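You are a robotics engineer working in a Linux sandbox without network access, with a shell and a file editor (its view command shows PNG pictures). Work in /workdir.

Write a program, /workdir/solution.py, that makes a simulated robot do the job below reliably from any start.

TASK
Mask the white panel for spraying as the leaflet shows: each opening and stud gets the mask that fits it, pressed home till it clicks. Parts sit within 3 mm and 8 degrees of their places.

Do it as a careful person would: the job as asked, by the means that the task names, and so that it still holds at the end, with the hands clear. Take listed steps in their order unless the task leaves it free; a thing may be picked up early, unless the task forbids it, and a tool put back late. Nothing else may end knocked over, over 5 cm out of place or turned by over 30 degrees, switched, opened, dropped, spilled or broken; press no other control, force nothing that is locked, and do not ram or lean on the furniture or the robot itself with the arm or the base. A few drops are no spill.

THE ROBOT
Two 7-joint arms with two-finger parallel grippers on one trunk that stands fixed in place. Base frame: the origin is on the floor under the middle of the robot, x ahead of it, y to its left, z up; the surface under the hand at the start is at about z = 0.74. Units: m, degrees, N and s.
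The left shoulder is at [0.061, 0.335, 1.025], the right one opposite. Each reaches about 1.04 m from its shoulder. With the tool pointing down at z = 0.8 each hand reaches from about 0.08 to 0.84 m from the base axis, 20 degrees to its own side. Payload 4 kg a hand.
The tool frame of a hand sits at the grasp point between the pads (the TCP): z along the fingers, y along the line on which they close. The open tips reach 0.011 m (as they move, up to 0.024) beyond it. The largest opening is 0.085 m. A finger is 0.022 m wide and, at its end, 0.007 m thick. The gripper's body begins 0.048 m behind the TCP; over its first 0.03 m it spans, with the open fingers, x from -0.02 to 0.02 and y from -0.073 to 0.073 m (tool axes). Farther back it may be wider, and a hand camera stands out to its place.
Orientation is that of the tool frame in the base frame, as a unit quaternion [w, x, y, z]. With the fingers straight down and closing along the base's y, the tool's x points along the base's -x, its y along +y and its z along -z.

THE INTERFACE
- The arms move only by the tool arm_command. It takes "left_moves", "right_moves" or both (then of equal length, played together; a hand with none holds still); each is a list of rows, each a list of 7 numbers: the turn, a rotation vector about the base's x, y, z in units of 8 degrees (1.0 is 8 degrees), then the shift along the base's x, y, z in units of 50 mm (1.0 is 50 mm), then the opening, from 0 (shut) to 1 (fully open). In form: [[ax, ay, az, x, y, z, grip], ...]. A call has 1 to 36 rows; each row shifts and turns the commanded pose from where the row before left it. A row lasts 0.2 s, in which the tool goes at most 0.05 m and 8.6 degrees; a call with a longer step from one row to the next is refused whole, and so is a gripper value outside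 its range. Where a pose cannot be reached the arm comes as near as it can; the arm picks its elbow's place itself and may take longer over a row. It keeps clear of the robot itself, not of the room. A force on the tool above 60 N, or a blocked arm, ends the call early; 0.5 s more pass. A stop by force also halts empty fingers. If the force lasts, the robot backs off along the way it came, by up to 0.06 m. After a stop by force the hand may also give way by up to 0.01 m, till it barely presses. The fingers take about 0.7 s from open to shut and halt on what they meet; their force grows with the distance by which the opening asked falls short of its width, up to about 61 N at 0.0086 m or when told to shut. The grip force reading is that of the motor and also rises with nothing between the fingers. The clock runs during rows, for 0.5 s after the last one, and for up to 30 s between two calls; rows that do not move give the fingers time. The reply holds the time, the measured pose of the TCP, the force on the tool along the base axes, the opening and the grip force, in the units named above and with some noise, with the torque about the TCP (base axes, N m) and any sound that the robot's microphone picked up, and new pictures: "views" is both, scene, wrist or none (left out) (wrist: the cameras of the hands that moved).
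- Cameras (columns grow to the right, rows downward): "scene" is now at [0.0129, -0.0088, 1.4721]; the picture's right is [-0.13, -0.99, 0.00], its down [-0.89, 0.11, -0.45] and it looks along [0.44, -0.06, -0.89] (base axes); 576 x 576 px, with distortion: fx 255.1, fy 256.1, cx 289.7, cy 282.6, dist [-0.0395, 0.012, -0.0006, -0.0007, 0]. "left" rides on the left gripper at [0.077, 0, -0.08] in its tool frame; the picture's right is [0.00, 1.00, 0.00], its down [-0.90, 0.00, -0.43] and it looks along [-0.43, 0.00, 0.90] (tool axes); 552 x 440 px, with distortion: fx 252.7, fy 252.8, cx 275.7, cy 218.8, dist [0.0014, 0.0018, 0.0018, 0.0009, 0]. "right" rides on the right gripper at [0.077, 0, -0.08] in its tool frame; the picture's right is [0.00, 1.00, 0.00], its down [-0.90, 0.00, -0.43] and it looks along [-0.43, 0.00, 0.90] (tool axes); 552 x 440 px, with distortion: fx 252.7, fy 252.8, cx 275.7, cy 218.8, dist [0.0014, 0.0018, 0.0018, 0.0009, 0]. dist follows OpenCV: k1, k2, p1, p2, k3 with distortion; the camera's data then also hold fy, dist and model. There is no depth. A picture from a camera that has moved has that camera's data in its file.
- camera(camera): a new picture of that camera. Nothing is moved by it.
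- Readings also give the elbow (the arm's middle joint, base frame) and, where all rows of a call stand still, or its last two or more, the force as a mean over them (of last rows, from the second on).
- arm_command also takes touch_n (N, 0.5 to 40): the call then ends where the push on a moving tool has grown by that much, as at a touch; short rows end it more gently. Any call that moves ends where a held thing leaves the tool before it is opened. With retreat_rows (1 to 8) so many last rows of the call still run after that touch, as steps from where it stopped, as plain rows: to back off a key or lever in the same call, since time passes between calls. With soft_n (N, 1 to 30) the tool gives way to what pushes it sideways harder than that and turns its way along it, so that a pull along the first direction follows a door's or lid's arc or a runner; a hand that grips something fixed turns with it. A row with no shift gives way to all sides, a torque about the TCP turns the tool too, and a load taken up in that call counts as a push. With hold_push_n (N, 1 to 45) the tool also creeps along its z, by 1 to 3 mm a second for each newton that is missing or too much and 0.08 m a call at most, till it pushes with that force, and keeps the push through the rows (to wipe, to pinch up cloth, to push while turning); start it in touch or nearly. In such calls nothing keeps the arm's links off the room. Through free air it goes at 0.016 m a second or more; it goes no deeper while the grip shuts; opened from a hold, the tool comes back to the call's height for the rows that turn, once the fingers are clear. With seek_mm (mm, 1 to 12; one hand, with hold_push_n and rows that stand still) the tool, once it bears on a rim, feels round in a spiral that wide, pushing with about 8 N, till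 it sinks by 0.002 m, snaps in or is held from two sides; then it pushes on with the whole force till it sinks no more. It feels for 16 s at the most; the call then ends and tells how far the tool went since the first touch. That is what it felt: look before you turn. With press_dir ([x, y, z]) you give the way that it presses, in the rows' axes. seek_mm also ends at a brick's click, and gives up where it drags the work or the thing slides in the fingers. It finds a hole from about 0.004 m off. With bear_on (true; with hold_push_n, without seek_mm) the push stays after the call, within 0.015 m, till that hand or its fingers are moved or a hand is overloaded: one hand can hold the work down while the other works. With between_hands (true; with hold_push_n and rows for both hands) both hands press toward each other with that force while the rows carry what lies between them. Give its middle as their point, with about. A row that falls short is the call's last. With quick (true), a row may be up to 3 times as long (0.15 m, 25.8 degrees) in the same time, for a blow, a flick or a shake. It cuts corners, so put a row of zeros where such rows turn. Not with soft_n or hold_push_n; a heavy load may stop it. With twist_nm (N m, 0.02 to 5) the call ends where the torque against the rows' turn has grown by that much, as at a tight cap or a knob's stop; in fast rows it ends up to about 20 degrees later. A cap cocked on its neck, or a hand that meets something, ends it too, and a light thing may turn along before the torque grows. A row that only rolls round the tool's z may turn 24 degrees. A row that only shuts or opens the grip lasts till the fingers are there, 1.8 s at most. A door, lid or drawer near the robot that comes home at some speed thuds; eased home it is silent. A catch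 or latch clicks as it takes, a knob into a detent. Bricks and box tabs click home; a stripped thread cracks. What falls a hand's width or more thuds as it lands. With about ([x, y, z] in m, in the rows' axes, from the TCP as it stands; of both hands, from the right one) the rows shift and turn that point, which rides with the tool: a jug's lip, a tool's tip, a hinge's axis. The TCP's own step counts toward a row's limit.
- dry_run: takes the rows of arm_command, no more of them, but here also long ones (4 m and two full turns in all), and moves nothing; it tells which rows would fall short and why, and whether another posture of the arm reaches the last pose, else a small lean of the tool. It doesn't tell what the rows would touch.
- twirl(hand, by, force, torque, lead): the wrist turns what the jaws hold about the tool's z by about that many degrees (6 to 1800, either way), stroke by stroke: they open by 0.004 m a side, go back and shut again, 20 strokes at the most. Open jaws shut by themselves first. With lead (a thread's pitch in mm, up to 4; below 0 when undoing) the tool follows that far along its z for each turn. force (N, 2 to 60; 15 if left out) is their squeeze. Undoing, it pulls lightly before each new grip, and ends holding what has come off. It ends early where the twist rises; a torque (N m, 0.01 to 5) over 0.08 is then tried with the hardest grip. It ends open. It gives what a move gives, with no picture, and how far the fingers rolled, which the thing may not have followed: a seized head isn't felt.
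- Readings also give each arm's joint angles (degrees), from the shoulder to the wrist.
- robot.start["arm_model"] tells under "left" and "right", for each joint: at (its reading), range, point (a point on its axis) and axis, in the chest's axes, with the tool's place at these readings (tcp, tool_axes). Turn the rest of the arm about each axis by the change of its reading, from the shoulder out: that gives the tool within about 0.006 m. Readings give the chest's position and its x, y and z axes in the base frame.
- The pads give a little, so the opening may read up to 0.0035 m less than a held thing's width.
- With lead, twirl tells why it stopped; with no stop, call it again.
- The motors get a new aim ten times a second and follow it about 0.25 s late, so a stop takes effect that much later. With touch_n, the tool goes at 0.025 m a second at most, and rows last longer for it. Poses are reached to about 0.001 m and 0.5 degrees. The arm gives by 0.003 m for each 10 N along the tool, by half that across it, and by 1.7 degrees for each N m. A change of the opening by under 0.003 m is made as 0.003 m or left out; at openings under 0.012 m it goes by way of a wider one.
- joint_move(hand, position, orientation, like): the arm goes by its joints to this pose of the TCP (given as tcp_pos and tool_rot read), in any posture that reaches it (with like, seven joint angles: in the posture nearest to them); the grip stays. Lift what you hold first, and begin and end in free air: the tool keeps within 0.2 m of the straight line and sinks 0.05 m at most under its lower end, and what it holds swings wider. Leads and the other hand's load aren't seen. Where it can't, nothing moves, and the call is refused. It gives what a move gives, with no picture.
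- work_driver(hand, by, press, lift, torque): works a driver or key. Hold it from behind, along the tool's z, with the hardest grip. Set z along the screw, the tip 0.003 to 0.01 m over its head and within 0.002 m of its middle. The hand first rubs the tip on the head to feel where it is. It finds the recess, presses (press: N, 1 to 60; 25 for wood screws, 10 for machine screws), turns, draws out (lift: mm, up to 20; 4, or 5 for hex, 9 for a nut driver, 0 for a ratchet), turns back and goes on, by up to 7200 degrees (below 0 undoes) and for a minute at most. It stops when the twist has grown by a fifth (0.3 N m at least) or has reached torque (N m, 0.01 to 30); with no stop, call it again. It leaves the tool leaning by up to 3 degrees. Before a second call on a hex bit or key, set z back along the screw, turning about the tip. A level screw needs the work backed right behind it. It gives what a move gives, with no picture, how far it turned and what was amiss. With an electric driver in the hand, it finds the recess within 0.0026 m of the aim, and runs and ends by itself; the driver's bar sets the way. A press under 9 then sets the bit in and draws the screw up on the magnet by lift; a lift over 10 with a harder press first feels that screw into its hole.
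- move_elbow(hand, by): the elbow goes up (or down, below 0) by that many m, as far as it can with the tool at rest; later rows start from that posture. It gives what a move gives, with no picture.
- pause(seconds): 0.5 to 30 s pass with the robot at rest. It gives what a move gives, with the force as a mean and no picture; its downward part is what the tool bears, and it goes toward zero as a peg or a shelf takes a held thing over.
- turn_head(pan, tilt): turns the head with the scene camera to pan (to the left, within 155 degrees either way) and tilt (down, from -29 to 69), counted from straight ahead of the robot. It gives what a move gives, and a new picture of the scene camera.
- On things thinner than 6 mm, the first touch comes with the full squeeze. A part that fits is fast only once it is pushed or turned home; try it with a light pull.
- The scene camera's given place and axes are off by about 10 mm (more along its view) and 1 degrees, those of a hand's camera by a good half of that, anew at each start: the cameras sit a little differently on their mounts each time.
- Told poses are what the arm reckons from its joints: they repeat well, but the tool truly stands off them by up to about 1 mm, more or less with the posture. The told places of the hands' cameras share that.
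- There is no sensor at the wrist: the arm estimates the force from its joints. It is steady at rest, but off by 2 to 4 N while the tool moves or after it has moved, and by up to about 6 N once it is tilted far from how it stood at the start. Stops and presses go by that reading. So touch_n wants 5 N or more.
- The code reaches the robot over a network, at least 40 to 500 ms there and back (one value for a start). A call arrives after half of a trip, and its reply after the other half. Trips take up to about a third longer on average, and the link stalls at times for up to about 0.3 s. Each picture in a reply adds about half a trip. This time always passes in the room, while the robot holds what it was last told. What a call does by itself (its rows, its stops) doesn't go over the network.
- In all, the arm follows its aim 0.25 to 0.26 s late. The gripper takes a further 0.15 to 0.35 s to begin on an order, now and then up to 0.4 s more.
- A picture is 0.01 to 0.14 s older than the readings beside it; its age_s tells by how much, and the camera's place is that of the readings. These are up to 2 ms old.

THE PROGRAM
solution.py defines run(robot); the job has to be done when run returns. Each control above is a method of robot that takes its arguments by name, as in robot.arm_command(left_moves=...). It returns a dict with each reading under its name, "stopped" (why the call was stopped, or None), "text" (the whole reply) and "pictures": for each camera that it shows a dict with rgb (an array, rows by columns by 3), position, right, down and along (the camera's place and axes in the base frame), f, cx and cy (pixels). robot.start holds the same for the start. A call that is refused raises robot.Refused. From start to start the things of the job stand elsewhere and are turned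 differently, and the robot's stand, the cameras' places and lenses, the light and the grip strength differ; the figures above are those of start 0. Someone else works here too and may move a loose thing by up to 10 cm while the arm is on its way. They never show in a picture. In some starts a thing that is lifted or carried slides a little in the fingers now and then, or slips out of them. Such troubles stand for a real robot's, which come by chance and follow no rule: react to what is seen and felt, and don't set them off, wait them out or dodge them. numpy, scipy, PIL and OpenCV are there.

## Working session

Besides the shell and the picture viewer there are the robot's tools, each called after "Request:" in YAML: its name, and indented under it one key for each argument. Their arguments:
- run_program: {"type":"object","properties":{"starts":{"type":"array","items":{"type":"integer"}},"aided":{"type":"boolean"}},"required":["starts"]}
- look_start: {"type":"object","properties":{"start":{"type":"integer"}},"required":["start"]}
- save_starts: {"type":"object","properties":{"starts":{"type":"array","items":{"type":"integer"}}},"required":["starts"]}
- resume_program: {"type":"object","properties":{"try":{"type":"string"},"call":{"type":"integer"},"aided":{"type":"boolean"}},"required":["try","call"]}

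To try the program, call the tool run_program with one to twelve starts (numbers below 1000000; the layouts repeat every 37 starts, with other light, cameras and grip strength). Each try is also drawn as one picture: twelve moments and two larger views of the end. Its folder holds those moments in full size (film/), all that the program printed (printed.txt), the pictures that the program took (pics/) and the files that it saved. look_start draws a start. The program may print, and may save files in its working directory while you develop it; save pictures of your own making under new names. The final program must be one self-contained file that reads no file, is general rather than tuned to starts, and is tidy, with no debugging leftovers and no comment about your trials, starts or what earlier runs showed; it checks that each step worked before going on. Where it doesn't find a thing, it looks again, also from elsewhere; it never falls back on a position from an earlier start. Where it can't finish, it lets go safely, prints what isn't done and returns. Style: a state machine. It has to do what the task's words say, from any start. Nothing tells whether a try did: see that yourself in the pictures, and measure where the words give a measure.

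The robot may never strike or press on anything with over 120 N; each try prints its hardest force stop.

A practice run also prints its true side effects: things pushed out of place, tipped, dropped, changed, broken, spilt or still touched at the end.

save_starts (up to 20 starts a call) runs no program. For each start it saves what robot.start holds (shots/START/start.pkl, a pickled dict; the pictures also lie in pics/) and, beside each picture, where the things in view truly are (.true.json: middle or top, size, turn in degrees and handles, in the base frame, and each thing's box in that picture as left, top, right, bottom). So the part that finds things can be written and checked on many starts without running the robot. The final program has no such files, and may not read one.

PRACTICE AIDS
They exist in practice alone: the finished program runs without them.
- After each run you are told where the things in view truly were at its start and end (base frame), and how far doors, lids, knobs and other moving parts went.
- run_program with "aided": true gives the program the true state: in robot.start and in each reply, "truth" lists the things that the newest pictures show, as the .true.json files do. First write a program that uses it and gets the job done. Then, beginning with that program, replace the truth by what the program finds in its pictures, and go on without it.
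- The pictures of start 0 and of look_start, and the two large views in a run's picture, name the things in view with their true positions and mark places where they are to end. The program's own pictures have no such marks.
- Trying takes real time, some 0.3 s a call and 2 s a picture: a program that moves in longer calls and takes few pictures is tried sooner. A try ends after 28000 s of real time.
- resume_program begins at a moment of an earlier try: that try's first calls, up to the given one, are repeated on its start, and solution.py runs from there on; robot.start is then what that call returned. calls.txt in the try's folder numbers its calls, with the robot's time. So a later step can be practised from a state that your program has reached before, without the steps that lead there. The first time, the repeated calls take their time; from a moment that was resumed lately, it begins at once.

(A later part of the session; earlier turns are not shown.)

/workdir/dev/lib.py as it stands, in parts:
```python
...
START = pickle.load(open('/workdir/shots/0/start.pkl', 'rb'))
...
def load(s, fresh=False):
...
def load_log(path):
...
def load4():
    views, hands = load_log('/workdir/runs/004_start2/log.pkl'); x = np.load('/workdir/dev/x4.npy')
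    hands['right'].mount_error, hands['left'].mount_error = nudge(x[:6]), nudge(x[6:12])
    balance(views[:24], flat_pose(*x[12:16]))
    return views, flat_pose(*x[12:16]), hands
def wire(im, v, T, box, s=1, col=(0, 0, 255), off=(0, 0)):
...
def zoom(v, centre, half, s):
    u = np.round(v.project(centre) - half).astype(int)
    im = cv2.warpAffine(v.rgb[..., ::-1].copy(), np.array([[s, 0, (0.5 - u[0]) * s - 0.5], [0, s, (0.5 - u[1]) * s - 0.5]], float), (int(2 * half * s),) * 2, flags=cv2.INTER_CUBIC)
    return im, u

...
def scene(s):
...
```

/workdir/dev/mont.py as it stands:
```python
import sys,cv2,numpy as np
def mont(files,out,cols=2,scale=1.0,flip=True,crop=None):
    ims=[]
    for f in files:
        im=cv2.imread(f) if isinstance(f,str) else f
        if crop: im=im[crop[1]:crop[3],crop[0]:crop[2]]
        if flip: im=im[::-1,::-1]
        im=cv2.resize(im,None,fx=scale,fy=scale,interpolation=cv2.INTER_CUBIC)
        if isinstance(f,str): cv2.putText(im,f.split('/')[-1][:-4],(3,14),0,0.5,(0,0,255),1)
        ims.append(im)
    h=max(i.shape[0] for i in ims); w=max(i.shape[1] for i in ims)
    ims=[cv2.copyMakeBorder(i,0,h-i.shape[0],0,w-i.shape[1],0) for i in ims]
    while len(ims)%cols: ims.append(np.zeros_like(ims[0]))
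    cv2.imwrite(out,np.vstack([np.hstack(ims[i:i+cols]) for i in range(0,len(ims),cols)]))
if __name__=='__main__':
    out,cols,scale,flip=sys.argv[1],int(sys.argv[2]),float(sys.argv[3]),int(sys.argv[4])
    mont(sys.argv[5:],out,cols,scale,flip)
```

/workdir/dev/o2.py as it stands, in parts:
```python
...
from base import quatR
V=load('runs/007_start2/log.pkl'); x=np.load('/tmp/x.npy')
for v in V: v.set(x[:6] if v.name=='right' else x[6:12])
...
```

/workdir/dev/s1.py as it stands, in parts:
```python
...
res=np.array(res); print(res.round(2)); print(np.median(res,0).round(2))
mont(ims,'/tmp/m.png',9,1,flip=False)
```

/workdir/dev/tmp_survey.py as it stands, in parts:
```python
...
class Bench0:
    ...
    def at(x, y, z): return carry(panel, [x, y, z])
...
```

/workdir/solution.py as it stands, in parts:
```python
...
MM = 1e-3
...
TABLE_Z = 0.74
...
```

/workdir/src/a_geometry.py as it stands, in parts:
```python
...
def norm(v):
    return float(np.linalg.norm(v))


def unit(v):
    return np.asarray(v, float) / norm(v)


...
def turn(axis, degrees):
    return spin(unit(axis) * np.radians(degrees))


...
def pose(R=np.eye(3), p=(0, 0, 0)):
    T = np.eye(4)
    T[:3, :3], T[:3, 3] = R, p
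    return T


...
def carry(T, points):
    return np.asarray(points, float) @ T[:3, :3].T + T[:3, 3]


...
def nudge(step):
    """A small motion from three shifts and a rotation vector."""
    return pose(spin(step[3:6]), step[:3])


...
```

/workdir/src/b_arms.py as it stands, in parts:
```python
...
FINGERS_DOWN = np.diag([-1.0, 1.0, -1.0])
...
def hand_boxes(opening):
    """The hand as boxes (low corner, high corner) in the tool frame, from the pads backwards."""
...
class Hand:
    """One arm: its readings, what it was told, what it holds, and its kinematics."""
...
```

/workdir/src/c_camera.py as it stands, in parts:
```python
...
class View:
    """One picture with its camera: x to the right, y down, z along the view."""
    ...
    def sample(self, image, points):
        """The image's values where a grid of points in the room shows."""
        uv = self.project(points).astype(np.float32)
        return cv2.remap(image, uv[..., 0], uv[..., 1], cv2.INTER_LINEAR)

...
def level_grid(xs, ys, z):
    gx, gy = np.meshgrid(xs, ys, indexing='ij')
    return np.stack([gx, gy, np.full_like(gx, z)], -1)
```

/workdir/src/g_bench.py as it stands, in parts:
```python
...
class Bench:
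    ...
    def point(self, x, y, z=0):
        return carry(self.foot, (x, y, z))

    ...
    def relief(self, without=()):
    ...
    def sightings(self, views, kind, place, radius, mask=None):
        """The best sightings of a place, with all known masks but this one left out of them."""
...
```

```bash
cd /workdir && (python3 dev/p1.py 1 3 4 5 6 > /tmp/a.txt & python3 dev/p1.py 8 10 14 15 16 > /tmp/b.txt; wait; cat /tmp/a.txt /tmp/b.txt)
```

```text
== start 1 [0.624 0.001] 13 clutter [[148, 374, 38], [-92, 465, 38], [-85, -409, 38], [-84, -488, 38]]
 blue   [ -91 -127   11] tilt 100 | r cost 5.1 lean 25 pitch 80 w 21 gap 2.5 | meet 0.2 z 0.10 taker pitch -9 w 13 | t 2.1 
 yellow [-132 -291    8] tilt  90 | r cost 8.7 lean  0 pitch -90 w 13 gap 4.0 | SETDOWN | t 0.9 0.0
 red    [-120  292    8] tilt  91 | l cost 8.7 lean  1 pitch -90 w 13 gap 4.0 | SETDOWN | t 1.0 
NO PICK small plug [(array([-86.,  62.,   8.]), 92), (array([-88.,  99.,   8.]), 92)]
NO PICK small plug [(array([-88.,  99.,   8.]), 92)]
== start 3 [0.574 0.05 ] 13 clutter [[-88, 463, 38], [-85, -410, 38], [-84, -490, 38]]
 yellow [  59 -303    7] tilt  89 | r cost 4.1 lean  0 pitch -90 w 13 gap 1.5 | meet 0.4 z 0.10 taker pitch -9 w 13 | t 1.2 0.2
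 red    [-94 299   8] tilt  91 | l cost 9.5 lean  1 pitch -90 w 13 gap 2.5 | SETDOWN | t 2.0 
 red    [-101  -87    8] tilt  91 | l cost 9.8 lean  1 pitch 90 w 33 E2E gap 4.0 | SETDOWN | t 1.2 
== start 4 [ 0.725 -0.05 ] 13 clutter [[-88, 463, 37], [-85, -411, 37], [-84, -489, 37]]
 purple [-94  24   8] tilt  96 | r cost 9.7 lean  6 pitch 90 w 22 gap 4.0 | SETDOWN | t 0.2 
 blue   [ -87 -306   10] tilt 100 | r cost 4.4 lean 29 pitch 130 w 21 gap 4.0 | meet 2.1 z 0.10 taker pitch -19 w 13 | t 3.4 
 yellow [-98 -27   7] tilt  90 | r cost 9.7 lean  0 pitch 90 w 24 E2E gap 4.0 | SETDOWN | t 0.8 0.2
 yellow [  95 -251    7] tilt  89 | r cost 11.0 lean 15 pitch 90 w 24 E2E gap 4.0 | SETDOWN | t 0.2 0.2
== start 5 [0.575 0.001] 13 clutter [[-90, 464, 38], [-85, -411, 38], [-84, -490, 38]]
 yellow [ -38 -158    7] tilt  90 | r cost 10.4 lean  0 pitch 90 w 24 E2E gap 4.0 | SETDOWN | t 1.1 0.0
 yellow [  37 -148    7] tilt  89 | r cost 10.5 lean  0 pitch 90 w 24 E2E gap 2.5 | SETDOWN | t 0.4 0.1
 red    [-96 110   7] tilt  91 | l cost 8.7 lean  1 pitch -90 w 13 gap 4.0 | SETDOWN | t 2.3 
NO PICK small plug [(array([-92., -32.,   7.]), 92), (array([ 91., 206.,   7.]), 92)]
NO PICK small plug [(array([ 91., 206.,   7.]), 92)]
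== start 6 [0.575 0.   ] 13 clutter [[151, 373, 34], [-92, 464, 38], [-85, -411, 38], [-84, -488, 38]]
NO PICK medium plug [(array([ 85., -69.,  10.]), 100)]
 yellow [  81 -293    7] tilt  89 | r cost 9.7 lean  0 pitch 90 w 24 E2E gap 4.0 | SETDOWN | t 0.6 0.0
NO PICK small plug [(array([-83., 290.,   7.]), 92)]
== start 8 [0.625 0.   ] 13 clutter [[189, 374, 37], [-90, 465, 37], [-85, -411, 37], [-85, -490, 37]]
 purple [ 19 303   8] tilt  96 | l cost 6.5 lean  6 pitch 90 w 30 E2E gap 1.5 | meet 0.9 z 0.10 taker pitch -9 w 22 | t 0.6 
 yellow [-110 -197   20] tilt  90 | r cost 8.7 lean  0 pitch -90 w 13 gap 4.0 | SETDOWN | t 1.3 0.0
 red    [ 31 139   7] tilt  91 | l cost 10.4 lean  1 pitch 90 w 33 E2E gap 4.0 | SETDOWN | t 1.2 
 red    [-26 158   7] tilt  91 | l cost 11.2 lean  1 pitch 90 w 33 E2E gap 2.5 | SETDOWN | t 0.5 
NO PICK small plug [(array([ 45., 204.,  13.]), 62)]
== start 10 [ 0.575 -0.1  ] 13 clutter [[223, 374, 35], [-93, 464, 38], [-85, -411, 38], [-94, -516, 18], [-85, -477, 7], [-92, -503, 15], [-77, -491, 11]]
 purple [-156  206    8] tilt  96 | l cost 4.1 lean  6 pitch 90 w 30 E2E gap 4.0 | meet 1.0 z 0.10 taker pitch 0 w 22 | t 1.8 
 yellow [ 100 -202    9] tilt 105 | r cost 9.0 lean 15 pitch -90 w 13 gap 4.0 | SETDOWN | t 0.6 0.1
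NO PICK small plug [(array([-92.,  47.,   8.]), 92)]
== start 14 [ 0.624 -0.1  ] 13 clutter [[-91, 465, 37], [-85, -410, 37], [-83, -483, 36]]
 red    [-97 -31   7] tilt  91 | r cost 8.7 lean  1 pitch -90 w 14 gap 4.0 | SETDOWN | t 1.7 
== start 15 [ 0.676 -0.1  ] 13 clutter [[-93, 464, 37], [-86, -411, 37], [-86, -491, 37]]
 blue   [ -61 -154    9] tilt 100 | r cost 11.1 lean 10 pitch 90 w 33 E2E gap 2.5 | SETDOWN | t 0.5 
NO PICK medium plug [(array([96., 58.,  9.]), 100)]
 red    [-88   1   7] tilt  91 | r cost 10.4 lean  1 pitch 90 w 33 E2E gap 4.0 | SETDOWN | t 0.5 
== start 16 [ 0.726 -0.   ] 13 clutter [[-87, 465, 37], [-85, -411, 37], [-85, -488, 37]]
 purple [-81 144   8] tilt  96 | l cost 13.2 lean  6 pitch 90 w 30 E2E gap 1.5 | SETDOWN | t 0.3 
NO PICK small plug [(array([-38., 159.,   7.]), 92)]
```

```bash
cd /workdir && cat > dev/p2.py <<'EOF'
import sys; sys.path.insert(0,'dev')
from lib import *
cases=[(1,-86,62),(1,-88,99),(5,-92,-32),(5,91,206),(6,85,-69),(6,-83,290),(8,45,204),(10,-92,47),(15,96,58),(16,-38,159),(8,-110,-197),(14,-97,-31)]
ims=[]
for s,x,y in cases:
    rig,views=scene(s); b=rig.bench
    m=min(b.loose,key=lambda m:norm(m.middle-b.point(x*MM,y*MM)))
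    g=m.middle+level_grid(np.arange(50,-50,-.35)*MM,np.arange(50,-50,-.35)*MM,0)
    h=(b.relief().at(g)-TABLE_Z)/MM
    im=cv2.applyColorMap(np.clip(h*5,0,255).astype(np.uint8),cv2.COLORMAP_JET); cv2.putText(im,'%d: %d %d'%(s,x,y),(0,14),0,0.5,(255,255,255))
    S=b.sightings(views,m.kind,m.middle,0.03,m)
    v=max(S,key=lambda s:unit(s.view.eye-m.middle)[2]).view
    g[...,2]=TABLE_Z+0.007
    ims+=[im,v.sample(v.rgb,g)[...,::-1].copy()]
mont(ims,'/tmp/m.png',6,1,flip=False)
views,hands=load_log('runs/007_start2/log.pkl')
x=np.load('dev/x4.npy'); hands['right'].mount_error, hands['left'].mount_error = nudge(x[:6]), nudge(x[6:12])
ims=[]
for v in views:
    if v.tag in('sidenear','frontnear'):
        T,B=v.grippers[0]
        im,u=zoom(v,carry(T,(0,0,-0.005)),90,4)
        for box in B[:8]: wire(im,v,T,box,4,off=u)
        ims.append(im)
mont(ims,'/tmp/m2.png',2,1,flip=False)
EOF
python3 dev/p2.py
```

```text
(no output)
```

View /tmp/m.png

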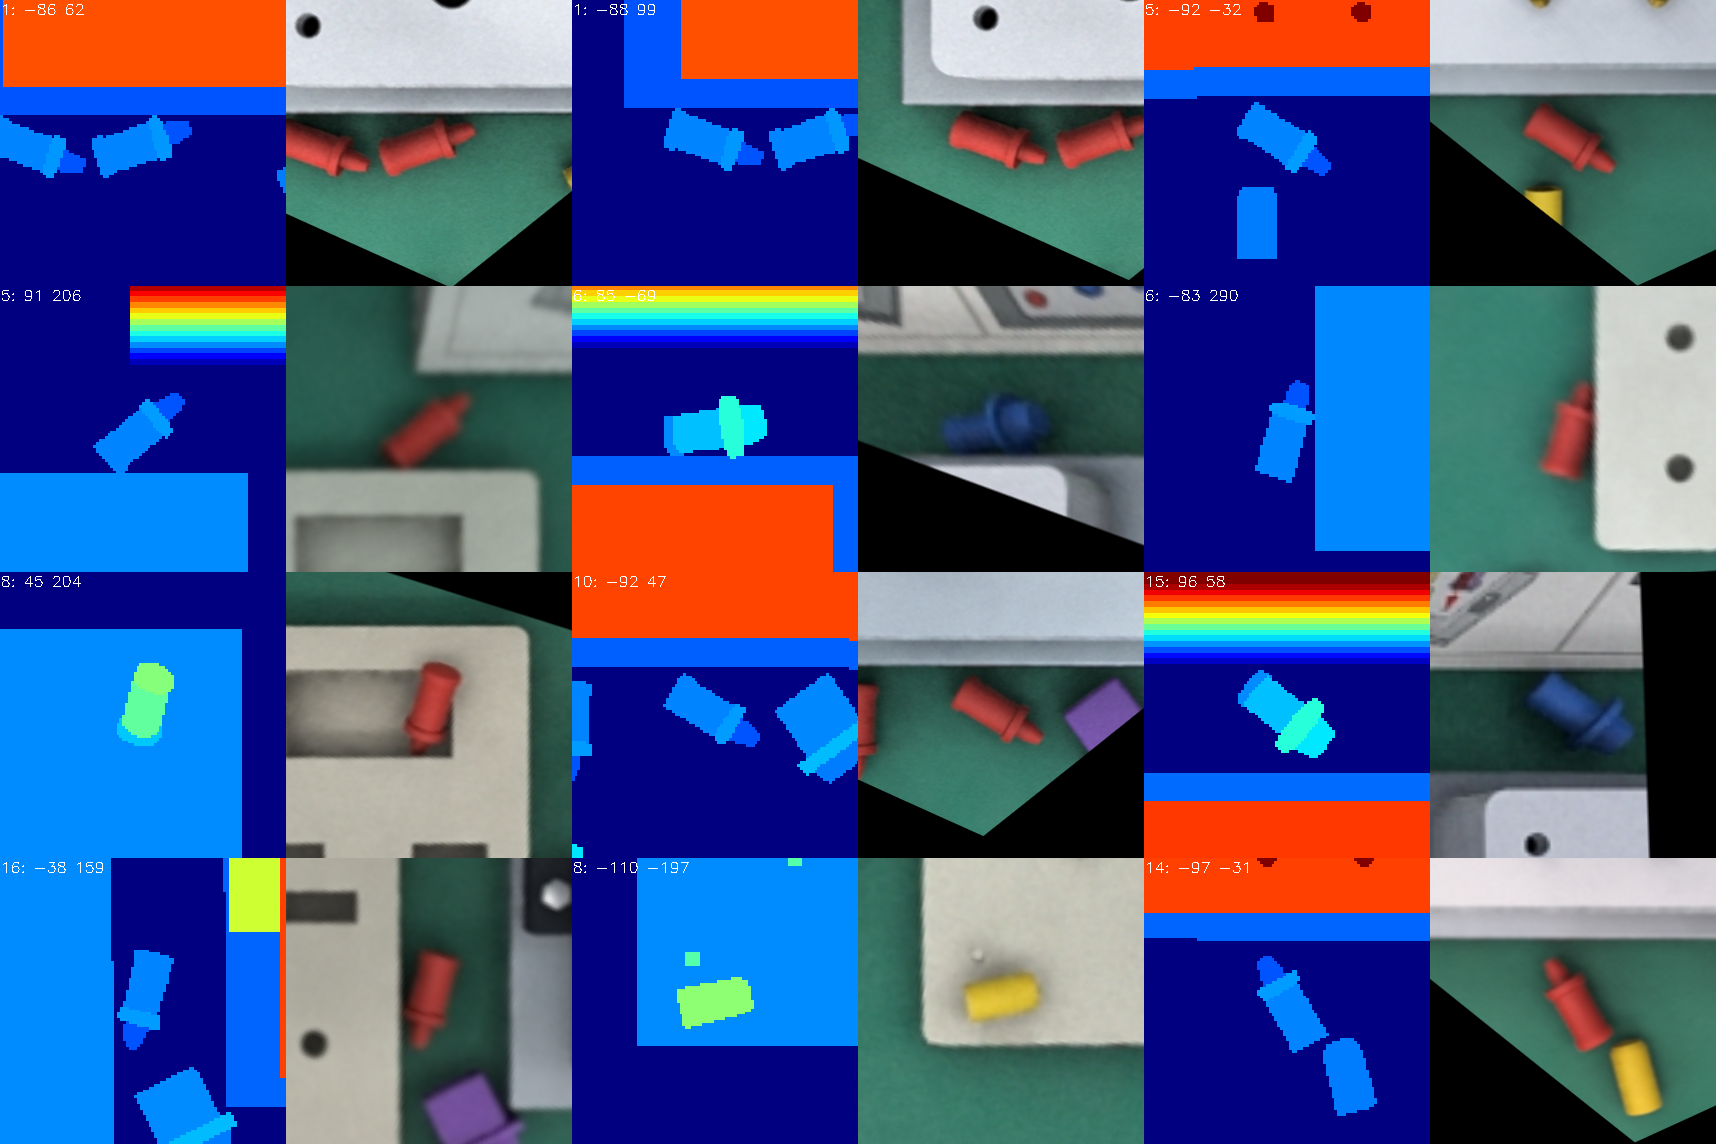

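View /tmp/m2.png

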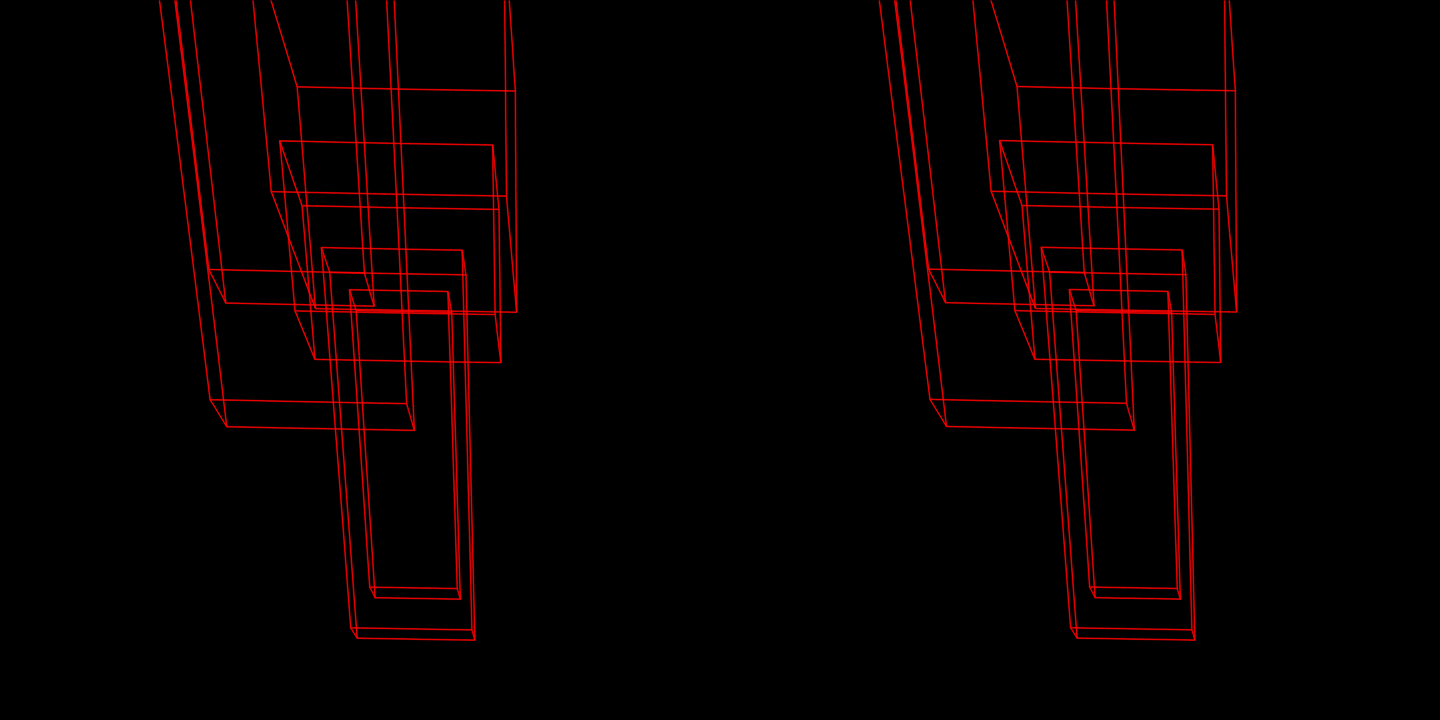

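```bash
cd /workdir && cat > dev/p3.py <<'EOF'
import sys; sys.path.insert(0,'dev')
from lib import *
log=pickle.load(open('runs/007_start2/log.pkl','rb'))
hands = {n: Hand(n, START) for n in ('left', 'right')}
x=np.load('dev/x4.npy'); hands['right'].mount_error, hands['left'].mount_error = nudge(x[:6]), nudge(x[6:12])
ims=[]
for t,r in log:
    print(t,[k for k in r if 'tcp' in k], r.get('left_tcp_pos'))
    if t in('sidenear','frontnear','side','front'):
        p=r['pictures']['right']; v=View(p,hands['right'],[])
        k={'side':(0,(0.48,0.08,0.88)),'front':(90,(0.48,0.08,0.88)),'frontnear':(90,(0.48,-0.02,0.96)),'sidenear':(0,(0.48,-0.02,0.96))}[t]
        T=pose(turn(Z,k[0])@FINGERS_DOWN,k[1])
        if 'near' in t:
            im,u=zoom(v,carry(T,(0,0,-0.005)),80,5); im=np.clip((im/255.)**0.5*255,0,255).astype(np.uint8)
            for box in hand_boxes(0.012)[:8:2]: wire(im,v,T,box,5,off=u)
            ims.append(im)
mont(ims,'/tmp/m2.png',2,1,flip=False)
EOF
python3 dev/p3.py
```

```text
side [] None
front [] None
frontnear [] None
sidenear [] None
hover [] None
hover [] None
in [] None
in [] None
out [] None
out [] None
```

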